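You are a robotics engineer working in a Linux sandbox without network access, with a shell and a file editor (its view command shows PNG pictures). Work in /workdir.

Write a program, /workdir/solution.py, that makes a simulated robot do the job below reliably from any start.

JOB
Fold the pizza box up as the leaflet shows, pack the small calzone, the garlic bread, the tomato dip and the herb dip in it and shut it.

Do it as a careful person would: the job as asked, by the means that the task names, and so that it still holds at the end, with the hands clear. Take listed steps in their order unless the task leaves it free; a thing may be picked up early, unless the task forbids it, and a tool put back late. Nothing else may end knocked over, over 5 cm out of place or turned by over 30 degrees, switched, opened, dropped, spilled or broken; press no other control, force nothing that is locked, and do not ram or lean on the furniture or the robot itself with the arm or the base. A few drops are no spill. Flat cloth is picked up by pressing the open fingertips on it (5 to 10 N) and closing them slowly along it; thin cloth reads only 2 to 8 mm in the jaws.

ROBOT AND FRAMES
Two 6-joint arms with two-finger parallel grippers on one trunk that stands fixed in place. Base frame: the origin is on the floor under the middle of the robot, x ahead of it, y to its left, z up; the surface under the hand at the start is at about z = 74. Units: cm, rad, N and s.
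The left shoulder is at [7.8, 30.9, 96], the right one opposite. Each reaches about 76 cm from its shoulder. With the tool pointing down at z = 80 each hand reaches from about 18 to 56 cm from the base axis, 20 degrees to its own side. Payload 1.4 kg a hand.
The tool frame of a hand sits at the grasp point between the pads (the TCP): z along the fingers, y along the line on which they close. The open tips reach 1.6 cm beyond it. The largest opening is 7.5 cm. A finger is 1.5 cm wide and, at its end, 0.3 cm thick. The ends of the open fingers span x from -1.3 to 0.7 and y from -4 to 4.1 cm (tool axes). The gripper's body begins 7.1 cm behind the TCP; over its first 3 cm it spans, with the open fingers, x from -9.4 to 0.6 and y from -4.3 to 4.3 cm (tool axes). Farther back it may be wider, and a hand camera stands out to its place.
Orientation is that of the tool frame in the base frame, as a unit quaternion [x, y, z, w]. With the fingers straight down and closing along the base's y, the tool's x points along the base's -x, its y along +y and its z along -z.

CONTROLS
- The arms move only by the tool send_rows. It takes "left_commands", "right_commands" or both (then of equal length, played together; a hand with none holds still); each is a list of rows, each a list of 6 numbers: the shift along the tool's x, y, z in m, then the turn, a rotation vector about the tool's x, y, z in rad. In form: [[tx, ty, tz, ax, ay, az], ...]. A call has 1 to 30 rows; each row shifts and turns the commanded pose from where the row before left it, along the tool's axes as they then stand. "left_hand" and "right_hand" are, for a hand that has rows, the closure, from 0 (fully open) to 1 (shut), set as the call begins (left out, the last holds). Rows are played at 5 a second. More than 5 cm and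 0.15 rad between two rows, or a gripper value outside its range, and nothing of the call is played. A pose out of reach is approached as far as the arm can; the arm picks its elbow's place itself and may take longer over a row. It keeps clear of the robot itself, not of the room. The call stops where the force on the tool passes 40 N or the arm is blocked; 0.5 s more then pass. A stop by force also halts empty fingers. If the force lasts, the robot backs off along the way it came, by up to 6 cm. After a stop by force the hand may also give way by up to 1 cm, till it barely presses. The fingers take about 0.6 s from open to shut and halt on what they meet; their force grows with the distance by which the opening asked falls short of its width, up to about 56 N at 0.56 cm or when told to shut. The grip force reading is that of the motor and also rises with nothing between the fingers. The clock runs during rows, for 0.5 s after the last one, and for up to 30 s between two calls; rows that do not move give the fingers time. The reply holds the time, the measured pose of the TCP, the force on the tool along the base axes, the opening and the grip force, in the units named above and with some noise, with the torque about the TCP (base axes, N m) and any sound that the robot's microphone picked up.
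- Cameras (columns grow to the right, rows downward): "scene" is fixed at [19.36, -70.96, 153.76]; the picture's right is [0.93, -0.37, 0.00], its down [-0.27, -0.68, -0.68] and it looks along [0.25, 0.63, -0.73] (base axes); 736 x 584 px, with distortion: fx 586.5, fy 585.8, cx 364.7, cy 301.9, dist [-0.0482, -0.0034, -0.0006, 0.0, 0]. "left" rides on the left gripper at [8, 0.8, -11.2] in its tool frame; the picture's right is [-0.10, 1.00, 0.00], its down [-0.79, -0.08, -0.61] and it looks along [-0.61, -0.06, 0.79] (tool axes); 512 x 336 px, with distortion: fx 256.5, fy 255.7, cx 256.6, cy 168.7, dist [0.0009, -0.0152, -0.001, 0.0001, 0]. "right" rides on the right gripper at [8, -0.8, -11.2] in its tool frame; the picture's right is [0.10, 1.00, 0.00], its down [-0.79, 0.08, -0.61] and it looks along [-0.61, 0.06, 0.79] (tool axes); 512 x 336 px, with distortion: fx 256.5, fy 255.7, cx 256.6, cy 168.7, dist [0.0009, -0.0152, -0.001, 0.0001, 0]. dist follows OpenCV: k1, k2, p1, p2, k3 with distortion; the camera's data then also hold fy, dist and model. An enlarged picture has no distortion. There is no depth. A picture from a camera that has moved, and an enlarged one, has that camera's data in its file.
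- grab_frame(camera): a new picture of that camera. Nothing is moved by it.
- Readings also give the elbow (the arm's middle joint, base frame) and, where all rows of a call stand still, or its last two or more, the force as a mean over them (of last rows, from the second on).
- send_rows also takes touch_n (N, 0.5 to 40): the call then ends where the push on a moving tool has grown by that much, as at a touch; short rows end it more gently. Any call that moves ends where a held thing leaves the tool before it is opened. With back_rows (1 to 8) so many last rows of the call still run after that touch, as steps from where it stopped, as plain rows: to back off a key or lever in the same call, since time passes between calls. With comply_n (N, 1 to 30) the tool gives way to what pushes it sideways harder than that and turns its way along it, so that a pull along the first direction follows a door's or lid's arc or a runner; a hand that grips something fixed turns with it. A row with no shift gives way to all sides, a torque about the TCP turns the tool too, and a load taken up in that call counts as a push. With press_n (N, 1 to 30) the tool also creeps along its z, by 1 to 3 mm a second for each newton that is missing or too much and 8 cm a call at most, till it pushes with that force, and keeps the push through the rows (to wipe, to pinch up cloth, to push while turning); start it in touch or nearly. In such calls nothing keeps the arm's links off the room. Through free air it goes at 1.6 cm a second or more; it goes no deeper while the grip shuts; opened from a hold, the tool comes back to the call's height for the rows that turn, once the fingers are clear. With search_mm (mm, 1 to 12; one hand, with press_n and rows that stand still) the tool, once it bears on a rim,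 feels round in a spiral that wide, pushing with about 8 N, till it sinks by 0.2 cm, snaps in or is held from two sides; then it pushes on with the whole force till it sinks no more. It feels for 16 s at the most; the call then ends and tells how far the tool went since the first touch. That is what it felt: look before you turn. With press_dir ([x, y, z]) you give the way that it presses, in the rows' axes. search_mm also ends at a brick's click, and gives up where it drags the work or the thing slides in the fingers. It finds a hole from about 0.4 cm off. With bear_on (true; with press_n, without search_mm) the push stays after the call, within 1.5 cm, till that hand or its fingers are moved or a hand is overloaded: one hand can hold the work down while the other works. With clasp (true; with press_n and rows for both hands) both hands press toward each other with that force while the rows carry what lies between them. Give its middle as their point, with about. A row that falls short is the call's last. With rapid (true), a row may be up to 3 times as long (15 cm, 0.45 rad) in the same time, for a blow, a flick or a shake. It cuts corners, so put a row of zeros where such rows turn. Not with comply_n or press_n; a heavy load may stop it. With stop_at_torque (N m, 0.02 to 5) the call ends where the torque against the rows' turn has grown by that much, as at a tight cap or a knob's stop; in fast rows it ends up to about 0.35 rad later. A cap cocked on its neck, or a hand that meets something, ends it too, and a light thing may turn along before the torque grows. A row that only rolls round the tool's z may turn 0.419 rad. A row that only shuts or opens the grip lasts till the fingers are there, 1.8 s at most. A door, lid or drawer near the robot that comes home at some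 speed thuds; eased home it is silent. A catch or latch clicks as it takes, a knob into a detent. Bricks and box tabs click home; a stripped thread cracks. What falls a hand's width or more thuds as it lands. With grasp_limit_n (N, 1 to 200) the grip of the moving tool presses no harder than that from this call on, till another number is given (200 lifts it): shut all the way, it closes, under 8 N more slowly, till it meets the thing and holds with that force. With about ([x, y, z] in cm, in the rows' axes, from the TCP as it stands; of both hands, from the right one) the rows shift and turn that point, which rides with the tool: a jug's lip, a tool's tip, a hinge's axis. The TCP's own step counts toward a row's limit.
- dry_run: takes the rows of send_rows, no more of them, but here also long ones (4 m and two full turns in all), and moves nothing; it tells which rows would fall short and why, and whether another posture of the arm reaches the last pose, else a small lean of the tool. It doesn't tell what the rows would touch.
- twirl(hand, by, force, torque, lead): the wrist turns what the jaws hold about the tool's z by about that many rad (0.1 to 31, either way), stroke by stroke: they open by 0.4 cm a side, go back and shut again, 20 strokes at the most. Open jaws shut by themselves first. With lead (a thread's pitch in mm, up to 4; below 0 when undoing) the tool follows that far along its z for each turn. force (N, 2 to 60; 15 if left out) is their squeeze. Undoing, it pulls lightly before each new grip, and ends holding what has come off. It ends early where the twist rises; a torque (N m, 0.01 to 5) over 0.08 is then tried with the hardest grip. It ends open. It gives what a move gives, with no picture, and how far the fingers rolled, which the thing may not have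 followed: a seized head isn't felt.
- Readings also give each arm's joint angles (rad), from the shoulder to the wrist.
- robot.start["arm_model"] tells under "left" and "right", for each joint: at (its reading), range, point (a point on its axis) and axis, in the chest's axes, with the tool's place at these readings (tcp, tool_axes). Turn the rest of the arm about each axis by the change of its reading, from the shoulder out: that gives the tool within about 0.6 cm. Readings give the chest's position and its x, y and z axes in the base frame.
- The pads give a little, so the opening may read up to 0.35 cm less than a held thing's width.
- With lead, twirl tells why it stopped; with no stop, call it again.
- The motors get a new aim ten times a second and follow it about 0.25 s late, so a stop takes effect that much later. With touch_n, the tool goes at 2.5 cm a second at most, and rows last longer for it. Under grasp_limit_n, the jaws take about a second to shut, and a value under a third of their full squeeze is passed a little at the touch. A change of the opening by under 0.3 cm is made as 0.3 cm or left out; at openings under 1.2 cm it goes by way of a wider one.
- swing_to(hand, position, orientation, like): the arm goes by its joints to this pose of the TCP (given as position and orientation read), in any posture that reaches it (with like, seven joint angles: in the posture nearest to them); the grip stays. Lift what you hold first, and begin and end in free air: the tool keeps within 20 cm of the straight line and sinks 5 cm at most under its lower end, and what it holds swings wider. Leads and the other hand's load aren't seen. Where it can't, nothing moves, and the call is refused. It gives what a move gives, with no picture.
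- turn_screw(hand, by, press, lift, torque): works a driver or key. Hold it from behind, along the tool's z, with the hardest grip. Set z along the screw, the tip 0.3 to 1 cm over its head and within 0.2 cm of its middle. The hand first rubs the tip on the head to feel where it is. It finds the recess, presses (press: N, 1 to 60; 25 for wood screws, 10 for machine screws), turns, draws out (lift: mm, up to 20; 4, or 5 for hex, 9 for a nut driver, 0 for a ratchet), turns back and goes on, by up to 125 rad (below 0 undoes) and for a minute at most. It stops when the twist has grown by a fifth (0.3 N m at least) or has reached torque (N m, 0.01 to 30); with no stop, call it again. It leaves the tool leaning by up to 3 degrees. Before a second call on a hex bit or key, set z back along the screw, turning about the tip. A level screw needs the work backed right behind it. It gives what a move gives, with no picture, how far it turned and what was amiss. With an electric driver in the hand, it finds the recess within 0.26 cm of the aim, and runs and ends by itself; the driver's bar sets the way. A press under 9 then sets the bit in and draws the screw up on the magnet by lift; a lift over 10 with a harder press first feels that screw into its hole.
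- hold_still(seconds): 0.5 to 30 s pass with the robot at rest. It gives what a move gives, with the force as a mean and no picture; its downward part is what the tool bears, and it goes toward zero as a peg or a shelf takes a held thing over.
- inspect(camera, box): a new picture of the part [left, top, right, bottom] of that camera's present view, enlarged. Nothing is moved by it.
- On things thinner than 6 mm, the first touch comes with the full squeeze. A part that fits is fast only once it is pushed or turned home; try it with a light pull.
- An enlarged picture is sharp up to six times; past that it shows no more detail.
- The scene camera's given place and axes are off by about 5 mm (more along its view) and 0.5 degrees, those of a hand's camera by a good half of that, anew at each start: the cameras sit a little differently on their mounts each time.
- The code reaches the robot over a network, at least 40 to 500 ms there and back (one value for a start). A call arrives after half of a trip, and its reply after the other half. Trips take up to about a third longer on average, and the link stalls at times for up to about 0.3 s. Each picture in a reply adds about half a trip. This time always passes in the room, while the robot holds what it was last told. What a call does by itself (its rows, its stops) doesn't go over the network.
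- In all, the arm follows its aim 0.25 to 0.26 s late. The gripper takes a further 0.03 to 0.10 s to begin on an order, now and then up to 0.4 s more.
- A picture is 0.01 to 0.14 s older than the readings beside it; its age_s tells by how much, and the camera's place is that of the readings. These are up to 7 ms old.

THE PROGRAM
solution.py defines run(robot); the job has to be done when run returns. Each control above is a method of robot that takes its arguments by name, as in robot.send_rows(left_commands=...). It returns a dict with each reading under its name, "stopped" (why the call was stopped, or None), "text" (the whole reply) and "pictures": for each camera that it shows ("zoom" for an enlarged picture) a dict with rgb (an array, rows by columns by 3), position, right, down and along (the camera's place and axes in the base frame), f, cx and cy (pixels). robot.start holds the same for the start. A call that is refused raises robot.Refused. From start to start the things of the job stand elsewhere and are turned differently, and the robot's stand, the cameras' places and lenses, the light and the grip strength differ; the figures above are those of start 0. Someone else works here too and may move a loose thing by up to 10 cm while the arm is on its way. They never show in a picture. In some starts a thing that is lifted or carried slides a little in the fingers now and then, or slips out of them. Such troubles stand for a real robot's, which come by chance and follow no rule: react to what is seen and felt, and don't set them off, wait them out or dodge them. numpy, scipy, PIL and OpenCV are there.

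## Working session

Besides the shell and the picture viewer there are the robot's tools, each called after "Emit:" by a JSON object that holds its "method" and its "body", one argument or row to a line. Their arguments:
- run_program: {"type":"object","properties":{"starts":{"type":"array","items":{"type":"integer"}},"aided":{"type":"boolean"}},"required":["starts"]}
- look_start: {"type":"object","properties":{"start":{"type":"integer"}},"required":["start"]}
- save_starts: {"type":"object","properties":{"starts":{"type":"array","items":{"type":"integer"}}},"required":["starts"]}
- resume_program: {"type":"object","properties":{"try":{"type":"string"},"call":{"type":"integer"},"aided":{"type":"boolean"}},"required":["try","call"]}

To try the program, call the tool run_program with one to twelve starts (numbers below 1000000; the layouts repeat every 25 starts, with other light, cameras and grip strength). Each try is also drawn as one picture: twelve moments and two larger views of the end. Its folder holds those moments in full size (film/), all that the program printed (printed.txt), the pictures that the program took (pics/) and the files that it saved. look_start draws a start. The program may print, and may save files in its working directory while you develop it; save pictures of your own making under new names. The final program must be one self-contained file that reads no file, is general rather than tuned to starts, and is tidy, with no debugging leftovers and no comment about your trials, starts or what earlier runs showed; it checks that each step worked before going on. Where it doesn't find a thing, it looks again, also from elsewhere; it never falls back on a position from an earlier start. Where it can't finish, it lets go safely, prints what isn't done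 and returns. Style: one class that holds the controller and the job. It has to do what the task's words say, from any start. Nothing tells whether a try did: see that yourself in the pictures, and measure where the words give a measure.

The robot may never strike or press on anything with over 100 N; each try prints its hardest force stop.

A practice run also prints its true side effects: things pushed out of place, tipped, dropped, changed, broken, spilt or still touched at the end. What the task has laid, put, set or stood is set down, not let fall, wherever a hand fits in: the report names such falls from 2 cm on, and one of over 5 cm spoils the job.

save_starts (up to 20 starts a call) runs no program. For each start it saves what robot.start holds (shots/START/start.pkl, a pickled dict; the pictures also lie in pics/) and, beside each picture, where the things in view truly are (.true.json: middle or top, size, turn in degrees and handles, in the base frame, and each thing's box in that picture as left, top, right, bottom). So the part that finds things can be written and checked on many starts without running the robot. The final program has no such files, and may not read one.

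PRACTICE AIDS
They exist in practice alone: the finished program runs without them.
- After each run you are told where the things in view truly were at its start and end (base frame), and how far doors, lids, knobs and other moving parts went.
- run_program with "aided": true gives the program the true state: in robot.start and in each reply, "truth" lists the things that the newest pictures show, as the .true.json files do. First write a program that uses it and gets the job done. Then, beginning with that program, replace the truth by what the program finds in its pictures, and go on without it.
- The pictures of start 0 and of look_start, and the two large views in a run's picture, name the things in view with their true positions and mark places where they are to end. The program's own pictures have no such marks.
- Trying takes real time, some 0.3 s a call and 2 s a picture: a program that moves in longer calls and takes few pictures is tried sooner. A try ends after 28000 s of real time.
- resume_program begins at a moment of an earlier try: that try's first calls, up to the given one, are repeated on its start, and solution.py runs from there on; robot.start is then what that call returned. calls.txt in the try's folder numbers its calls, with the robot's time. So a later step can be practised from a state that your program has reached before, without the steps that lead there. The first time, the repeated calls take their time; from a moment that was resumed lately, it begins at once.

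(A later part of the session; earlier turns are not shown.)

View /workdir/runs/066_start7/film.png

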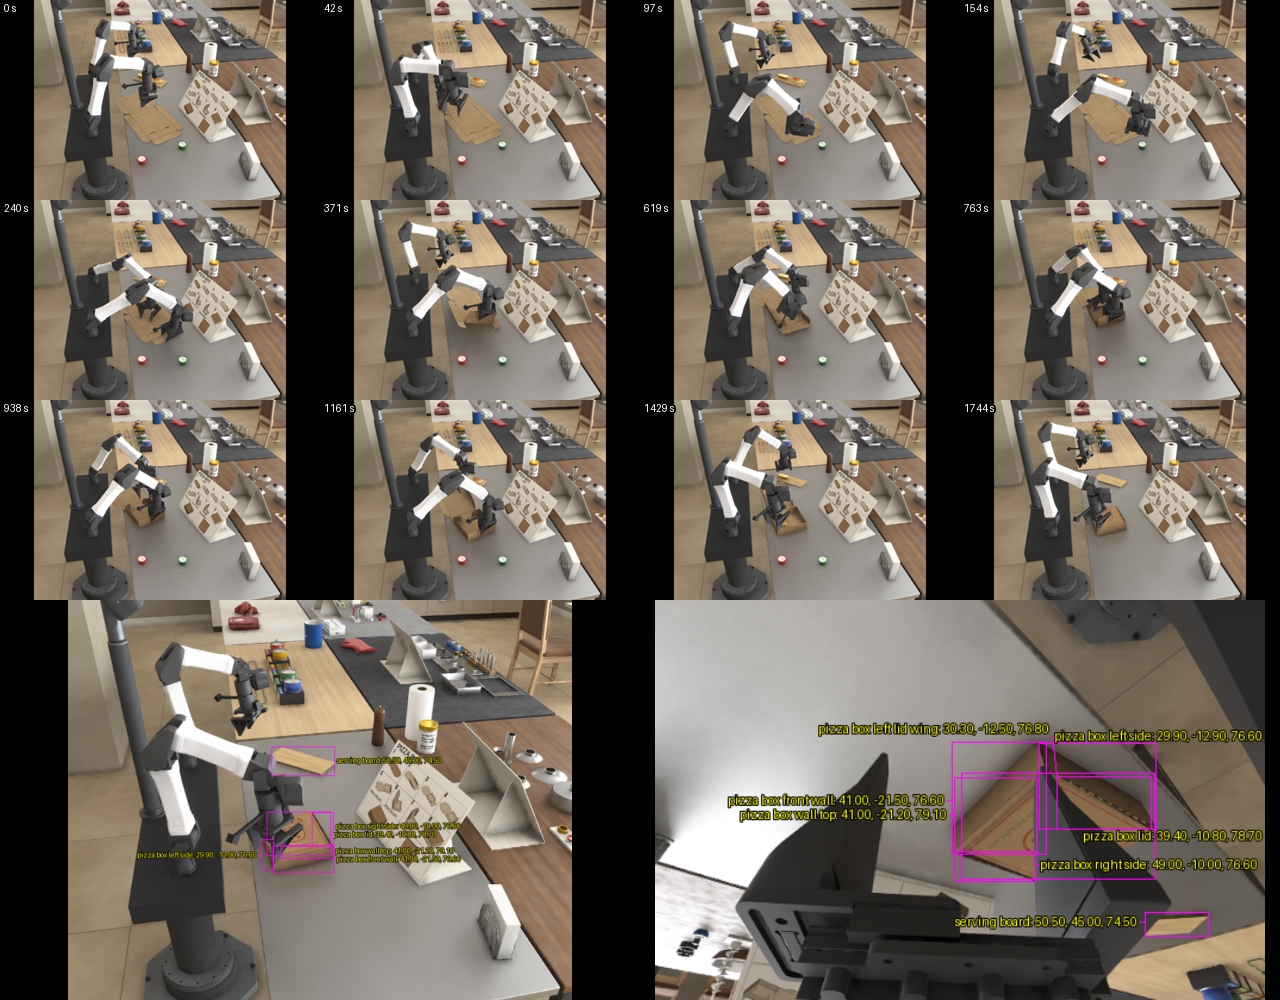

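```bash
cd /workdir && for s in 6 19 22; do echo "## $s"; sed -n '/== fold_back_ears/,$p' runs/066_start$s/log.txt | grep -v '^place\|stopped in row.*):\|^spot\|^carry\|around\|upright' | sed -E 's/ [lr]fe=[0-9]+\((89|90)\)//g; s/stopped in row . \((....).*left the tool.*/slip \1/; s/, real.*//' | grep -vE '^look [0-9]+ 0\.[6-9][0-9] \[[^]]*\]( in=9.\(9.\))?$' | cut -c1-130; done
```

```text
## 6
== fold_back_ears: call 567, 792 s
look 613 0.71 [40.3 -2.7 13.1] fr=53(52)
 stroke 628 r [1.2 -9. 5. ] e [-0.3 0.7 3. ] F [0 0 15] w0.00 fr=91 to=84 in=6 lfe=110 ls=88 rfe=110 rs=88
look 639 0.76 [40.4 -2.8 13.1] fr=53(53) to=47(47)
!! 647 slip righ
!! 651 slip righ
 stroke 658 r [1.4 -9.6 2. ] e [-0.1 0.2 0.9] F [1 0 4] w1.54 fr=89 to=78 in=89 lfe=90 rfe=90
 down r [1.3 -9.6 1.9] e [-0.2 0.2 0.8] F [3 -1 12] w1.37 to=74 in=96
look 673 0.80 [40.5 -3.2 13.1] ERR [0.2 -0.4 -0.4] fr=94(90) to=61(70) in=113(108)
== roll_front: call 673, 926 s
look 684 0.77 [40.4 -2.7 13.2] to=64(70)
!! 700 heard click, click
 seat r [0.1 -9.9 -0. ] e [0.1 -0.1 -1.8] F [0 2 15] w0.93 to=81 in=100
 top 727 r [-0.8 -9.6 4.3] e [-0.8 -0. -1. ] F [-3 0 26] w7.49 to=86 in=93
== seat_tabs: call 731, 992 s
 swept 772 l [-6.9 7. 1.8] e [0.1 -0. -0.1] F [1 -1 0] w0.00 lbe=147
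look 779 0.73 [39.6 -3. 19.5] lbe=86(87)
 swept 797 l [7. 4.9 2. ] e [0.1 0. 0.1] F [-1 0 0] w0.00 rbe=157
look 804 0.70 [39.6 -2.9 19.6] rbe=95(93)
== set_back_ears: call 804, 1094 s
 up 848 l [3.7 9.1 23.8] e [-0.3 0.8 -0.9] F [0 3 -1] w0.21 fl=-17 li=54
look 861 0.69 [42.7 -12.3 18.8] ba=20 li=20(23)
 over 905 l [7.2 25.6 11. ] e [-0. 0.4 -0.3] F [0 0 -1] w0.27 fl=-15 rw=149
look 922 0.67 [43.4 -16.6 19.4] ba=15 li=18(22) rw=90(89)
 over 968 l [-7. 23.1 17.4] e [0.2 -0.2 -0. ] F [0 -2 -1] w0.21 fl=-23 lw=150
look 985 0.74 [43.8 -20. 16.4] ba=12 li=20(21) lw=85(90)
 over 1008 l [-7.1 26.5 9.3] e [0.1 0. -0.3] F [0 1 0] w0.21 fl=-20 lw=151
look 1025 0.76 [44. -20. 16.2] ba=9 li=21(22) fl=-0(-11) lw=85(90)
== fold_wings: call 1025, 1419 s
 over 1062 l [2.9 31.8 9.4] e [-0.1 0.1 -0.2] F [1 -2 0] w0.21 fl=109
look 1075 0.73 [40.3 -9.2 9. ] ba=8 li=22(22) fl=58(58)
look 1101 0.78 [39.8 -11.9 13.8] ba=8(8) li=20(21)
== fold_flap: call 1101, 1531 s
 picked 3.8 N l [26.7 46.5 1.2] e [-0.1 0.1 -0.5] F [3 0 0] w4.88
 set l [-3.6 3.2 0.5] e [-0.1 0.2 -0.3] F [1 -2 0] w4.88
== calzone: call 1164, 1608 s
 picked 7.6 N l [17.6 56. 1.5] e [-0.3 -0. -0.2] F [2 0 0] w3.67
 set l [4.1 2.8 0.7] e [0.1 -0.1 -0.1] F [0 0 0] w3.67
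== garlic: call 1229, 1679 s
 picked 6.3 N r [-10.5 -37. 1.1] e [0.2 -0.2 0. ] F [0 0 0] w4.62
 set r [-4.9 -6. 1.3] e [-0.3 -0.1 0. ] F [-3 0 4] w4.62
== tomato: call 1286, 1744 s
 picked 4.3 N r [-19.2 -31.2 1.1] e [0. 0. 0.] F [0 0 0] w4.58
 set r [4.3 -6. 1.2] e [-0.2 -0.1 -0. ] F [-3 0 3] w4.58
== herb: call 1339, 1806 s
look 1367 0.77 [39.8 -12.1 13.9] ba=7 li=20(20) fl=58(58)
 swung 1375 r [0.1 -10. 2.6] e [0. -0.1 -0.1] F [2 0 7] w0.87 ba=82 li=54
 over 1390 r [0.1 -9. 4.1] e [0. 0. -0.1] F [-2 0 0] w3.97 fl=63 ba=90 li=64 lbe=90
look 1397 0.73 [40. -12.2 14.2] li=65(65) fl=58(58) lbe=84(90)
 cradle 1406 r [-0.2 -6.3 11. ] e [-0.2 -0.1 -0.7] F [0 -2 0] w4.88 fl=74 li=72
 cradle 1409 r [-0.2 -6.5 10.6] e [-0.2 -0.9 -0.9] F [-1 -3 2] w3.84 fl=80 ba=86 li=76
 cradle 1412 r [-0.2 -6.7 8.9] e [-0.2 -0.5 -0.6] F [0 -4 3] w3.82 li=82
 cradle 1415 r [-0.3 -6.9 6.6] e [-0.3 -0.3 -0.8] F [0 -2 1] w3.80 fl=91 li=85
look 1445 0.80 [39.8 -11.8 13.3] li=92(93) fl=71(87) lbe=81(90)
FAIL 1447 shut:2146 RuntimeError: the lid does not stay shut
 end ba=89
look 1469 0.78 [39.7 -11.9 13.3] ba=92(89) li=91(93) fl=75(87) lbe=80(90)
look 1474 0.78 [39.8 -11.9 13.3] fl=74(87) lbe=79(90)
FAIL 1474 shut:2124 swing_lid_over:2098 hold_front:1600 handle_way:1345 best:953 RuntimeError: the right hand cannot get at its wo
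 end
look 1496 0.71 [39.8 -11.8 13.4] ba=89(89) li=93(93) fl=70(87) lbe=81(90)
look 1503 0.78 [39.8 -11.8 13.3] fl=72(87) lbe=79(90)
FAIL 1503 shut:2124 swing_lid_over:2098 hold_front:1600 handle_way:1345 best:953 RuntimeError: the right hand cannot get at its wo
 end
## 19
== fold_back_ears: call 599, 773 s
look 649 0.60 [43.5 -0.2 16.5] fr=53(52)
 stroke 664 r [1.4 -8.5 5. ] e [-0.1 1.1 3.1] F [-3 0 14] w0.00 ls=88 lfe=114 fr=91 to=81 in=7 rs=88 rfe=112
look 675 0.55 [43.5 -0.2 16.7] fr=53(53) to=45(46) rfe=78(86)
look 678 0.55 [43.5 -0.2 16.7] fr=53(53) to=45(46) rfe=79(86)
 stroke 693 r [1.4 -9.8 1.7] e [-0.1 -0. 0.6] F [4 1 4] w0.86 lfe=90 fr=90 to=71 in=109 rfe=90
 down r [1.3 -9.8 1.6] e [-0.2 -0.1 0.5] F [2 2 10] w0.86
look 708 0.72 [43.6 -0.5 16.8] fr=94(90) to=61(70) in=113(108)
== roll_front: call 708, 894 s
look 719 0.71 [43.5 -0.2 16.9] to=63(70)
!! 737 heard click, click
 seat r [0. -9.9 -0.1] e [0. -0.1 -1.8] F [0 0 19] w0.92 to=80 in=100
 top 764 r [-0.6 -9.5 4.3] e [-0.6 0.1 -1. ] F [-1 0 27] w7.45 to=89 in=90
== seat_tabs: call 768, 956 s
 swept 811 l [-7.6 6.4 1.9] e [0.1 0.1 0. ] F [0 0 -2] w0.00 lbe=158
look 818 0.67 [43.1 -3. 20.8] lbe=95(95)
 swept 836 l [6.9 5. 1.8] e [0. 0. -0.1] F [0 0 1] w0.00 rbe=156
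look 843 0.68 [43.3 -2.9 20.6] rbe=93(93)
== set_back_ears: call 843, 1054 s
 up 897 l [4.6 9.3 24.6] e [0.6 1.1 -0.1] F [1 4 -2] w0.22 fl=-17 li=41
look 910 0.69 [43.3 -12.5 20.5] ba=21 li=19(18)
 over 950 l [7. 25.7 11. ] e [-0.2 0.3 -0.4] F [1 -2 -1] w0.25 fl=-14 rw=149
look 967 0.61 [42.9 -16.4 17.3] ba=21 li=14(17) rw=90(89)
 over 1019 l [-7. 23.2 17.7] e [0.1 0.1 -0.1] F [-1 0 1] w0.23 lw=149 fl=-21 li=13
look 1036 0.57 [43.9 -20.6 17.9] ba=21 li=12(14) fl=-0(-10) lw=83(89)
 over 1063 l [-7.1 26.1 10.5] e [0.1 0.1 -0.2] F [0 -2 0] w0.22 lw=152 fl=-18
look 1080 0.66 [43.8 -20.5 17.8] ba=20 li=13(14) fl=-0(-10) lw=90(90)
== fold_wings: call 1080, 1363 s
 over 1115 l [0.2 32.9 5.8] e [0.2 -0.2 0. ] F [2 -1 0] w0.22 fl=110
look 1128 0.68 [43.2 -9.6 12.3] ba=5 li=16(16) fl=57(57)
look 1158 0.77 [43. -11.4 13.8] ba=6(5) li=16(16)
== fold_flap: call 1158, 1464 s
 picked 3.4 N l [25.9 55.9 1.9] e [0.2 0.2 0.1] F [1 0 0] w4.70
!! 1176 slip left
 picked 3.1 N l [23.3 55.7 2. ] e [0.1 0. 0.2] F [0 0 0] w4.66
!! 1213 slip left
 picked 5.6 N l [24.3 55.7 2. ] e [0.3 0.2 0.2] F [0 0 0] w4.46
!! 1246 slip left
 picked 3.9 N l [25.8 51.9 1.8] e [-0.1 -0.2 -0.3] F [1 0 0] w4.54
 set l [-3.6 2.6 1.1] e [0.1 -0.3 -0. ] F [2 -4 8] w4.48
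== calzone: call 1322, 1677 s
 picked 5.4 N l [23.6 41. 1.2] e [-0.6 -0. -0.5] F [2 0 0] w3.67
 set l [4.1 2.8 0.7] e [0.1 0. -0.1] F [1 -1 -1] w3.67
== garlic: call 1369, 1735 s
 picked 9.2 N r [-11.6 -40.4 1.3] e [0. -0.1 0.2] F [0 0 0] w4.61
 set r [-4.9 -6. 1.3] e [-0.2 -0.2 0. ] F [0 0 8] w4.63
== tomato: call 1424, 1798 s
 picked 5.7 N r [-0.4 -36.8 1.2] e [-0. -0.1 0.1] F [-2 1 1] w4.66
 set r [5.1 -5.8 1.2] e [0.5 0.1 -0.1] F [2 0 1] w4.55
== herb: call 1477, 1854 s
look 1507 0.70 [43.1 -11.6 13.8] ba=5 li=17(16) fl=55(57)
 swung 1515 r [-0. -9.9 2.5] e [-0. -0.1 -0.2] F [0 0 2] w0.86 ba=90 li=38
 over 1530 r [-0.1 -8.8 4.2] e [-0.1 0.3 -0.1] F [-2 0 0] w3.98 li=64
look 1537 0.67 [43.6 -12.1 16.1] li=60(60) fl=53(52)
 cradle 1552 r [-0.4 -5.8 11. ] e [-0.4 0.4 -0.7] F [-1 -1 2] w4.90 lbe=90 ba=85 fl=78 rbe=90 li=73
 cradle 1555 r [-0.4 -5.9 10.7] e [-0.4 -0.3 -0.8] F [0 -3 2] w3.82 fl=91
 cradle 1558 r [-0.4 -6.5 8.6] e [-0.4 -0.3 -0.9] F [0 -2 1] w3.82 li=80
 cradle 1561 r [-0.4 -6.8 6.4] e [-0.4 -0.1 -1. ] F [-3 -1 0] w3.82 li=87
look 1591 0.74 [43.4 -11.2 15.7] li=92(94) fl=93(86)
== shut: call 1593, 1996 s
## 22
== fold_back_ears: call 607, 784 s
look 657 0.72 [41.5 2. 168.4] fr=53(52) lfe=70(78)
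 stroke 672 l [-1.4 -8.4 4.9] e [0.1 1.2 3. ] F [0 0 13] w0.00 rs=88 rfe=111 fr=91 to=83 in=7 ls=88 lfe=109
look 683 0.71 [41.5 2. 168.5] fr=54(53) to=46(45) lfe=70(86)
!! 691 slip left
!! 695 slip left
!! 697 slip left
 stroke 704 l [-1.5 -9.8 1.2] e [-0. 0. 0.1] F [-2 1 1] w0.87 rfe=90 fr=90 to=71 in=110 lfe=90
 down l [-1.6 -9.8 1.2] e [-0.1 -0. 0. ] F [-2 2 9] w0.87
look 719 0.80 [41.6 2.1 168.3] fr=94(90) to=60(70) in=114(108)
== roll_front: call 719, 916 s
look 730 0.71 [41.4 1.9 168.4] to=62(70) in=115(108)
!! 752 heard click, click
 seat l [-0.4 -9.9 1.3] e [-0.4 -0.2 -0.4] F [2 0 23] w0.93 to=80 in=100
 top 779 l [0.8 -9.7 4.2] e [0.8 -0.1 -1.1] F [2 0 26] w7.50 to=90 in=90
== seat_tabs: call 783, 982 s
 swept 807 r [-7. 5. 1.9] e [-0.2 0.1 -0. ] F [1 0 0] w0.00 lbe=153
look 814 0.80 [41.9 2. 168.8] lbe=91(92)
 swept 830 r [7.7 6.3 2. ] e [0. -0.1 0.1] F [-2 -1 0] w0.00 rbe=159
look 837 0.76 [42. 2. 168.7] rbe=94(94)
== set_back_ears: call 837, 1060 s
 up 871 r [-4.2 9.2 24. ] e [-0.2 1. -0.7] F [0 4 -1] w0.22 fl=-18 li=53
look 884 0.69 [42.6 12.3 160.2] ba=21 li=20(23)
 over 924 r [-7.2 25.3 11.4] e [0. 0.3 -0.3] F [0 0 -2] w0.28 fl=-14 lw=149
look 941 0.69 [43.1 16.7 161.6] ba=14 li=20(22) fl=-0(-7) lw=90(89)
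 over 968 r [7.1 23. 17.5] e [-0. -0. -0.1] F [0 0 0] w0.22 fl=-22 rw=150
look 985 0.74 [43.1 16.9 161. ] ba=16 li=18(21) fl=-1(-10) rw=90(90)
== fold_wings: call 985, 1278 s
 over 1024 r [0.2 33.1 5.4] e [0.2 0.1 -0.3] F [0 1 1] w0.22 fl=110 li=12
look 1037 0.77 [43. 9.3 167.8] ba=5 li=23(21) fl=56(57)
look 1061 0.76 [42.8 11.8 166.4] ba=6(6) li=20(21)
== fold_flap: call 1061, 1384 s
 picked 3.8 N l [-6. -26.2 1.8] e [0.1 -0.1 0.2] F [0 0 0] w4.65
!! 1079 slip left
!! 1081 slip left
 picked 5.4 N l [-4.9 -27.1 1.6] e [0.2 0.2 -0. ] F [1 1 0] w4.59
!! 1112 slip left
 picked 3.5 N l [-4.4 -27.4 1.9] e [-0. -0.1 0.3] F [0 0 0] w4.50
!! 1143 slip left
 picked 5.6 N l [-2.9 -27.6 1.8] e [0. 0.1 0.2] F [2 0 0] w4.43
!! 1172 slip left
FAIL 1185 pack:2091 RuntimeError: the calzone does not get to its place
 end
 picked 3.5 N l [-2.5 -26.8 0.8] e [-0.8 0.4 0.2] F [1 0 5] w4.84
 set l [3.5 -2.4 0.7] e [0. -0. -0.1] F [0 0 -1] w4.84
== calzone: call 1264, 1635 s
 picked 5.8 N l [-10.1 -39.7 1.9] e [-0.1 -0. 0.2] F [3 1 0] w3.72
 set l [-4. -2.9 0.9] e [0. 0.1 0.1] F [0 0 5] w3.72
== garlic: call 1321, 1704 s
 picked 8.2 N r [-15.6 60.2 1.3] e [-0.4 0.2 0.2] F [1 0 0] w4.62
 set r [4.7 5.9 1.5] e [0.1 0.1 0.3] F [2 2 11] w4.65
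== tomato: call 1374, 1772 s
 picked 5.7 N r [-22.9 68. 1. ] e [-0. 0.1 -0. ] F [3 0 1] w4.62
 set r [-4.5 5.3 1.3] e [0. -0.1 0.2] F [0 0 2] w4.62
== herb: call 1417, 1831 s
look 1443 0.72 [42.8 12.1 166.6] ba=4 li=22(21) fl=55(57)
 swung 1451 l [-0.3 -10.3 2.7] e [-0.2 -0.7 -0.1] F [0 0 0] w0.87 ba=70 li=58
 over 1466 l [-0.1 -8.9 4.1] e [0.1 0.1 -0.1] F [1 0 0] w4.00 ba=91 li=63
look 1473 0.77 [43. 12.2 166.5] li=62(63) fl=59(57)
 cradle 1486 l [-0.1 -6. 11.2] e [-0.1 0.2 -0.5] F [0 -2 1] w4.80 ba=87 fl=77 li=72
 cradle 1489 l [-0. -6. 10.5] e [-0. -0.4 -0.9] F [0 -3 2] w3.84 rbe=89 fl=92 li=75
 cradle 1492 l [0. -6.6 8.5] e [0. -0.4 -0.9] F [0 -3 3] w3.84 li=81
 cradle 1495 l [0.1 -6.9 6.2] e [0.1 -0.3 -1.2] F [0 -2 1] w3.81 li=88
look 1525 0.89 [42.8 11.7 166.9] li=94(94) fl=89(85) rw=82(89)
== shut: call 1527, 1975 s
```

```bash
cd /workdir && wc -l src/*.py dev/*.py
```

```text
   381 src/a_geom.py
   312 src/b_vision.py
   351 src/c_motion.py
   249 src/d_looking.py
   268 src/e_ways.py
   635 src/f_steps.py
     4 src/z_run.py
   225 dev/base.py
    75 dev/base0.py
     6 dev/begin.py
     9 dev/build.py
    24 dev/cal0.py
    16 dev/cal1.py
     2 dev/cal_0.py
    30 dev/cam.py
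    23 dev/dbg.py
    90 dev/dev.py
    41 dev/dry.py
     9 dev/drypack.py
    25 dev/e1.py
    30 dev/e2.py
    75 dev/fit0.py
     7 dev/keys.py
    12 dev/lay.py
     6 dev/lays.py
    18 dev/lk.py
    24 dev/map1.py
    19 dev/map2.py
    15 dev/mont.py
     4 dev/off.py
   228 dev/old_steps.py
   255 dev/old_steps2.py
    16 dev/probe.py
     8 dev/sub.py
     5 dev/t.py
    23 dev/vis.py
    24 dev/x1.py
   142 dev/x10.py
    29 dev/x2.py
    36 dev/x3.py
    25 dev/x4.py
    28 dev/x5.py
    54 dev/x6.py
    19 dev/x7.py
    31 dev/x8.py
   163 dev/x9.py
    11 dev/y1.py
  4082 total
```

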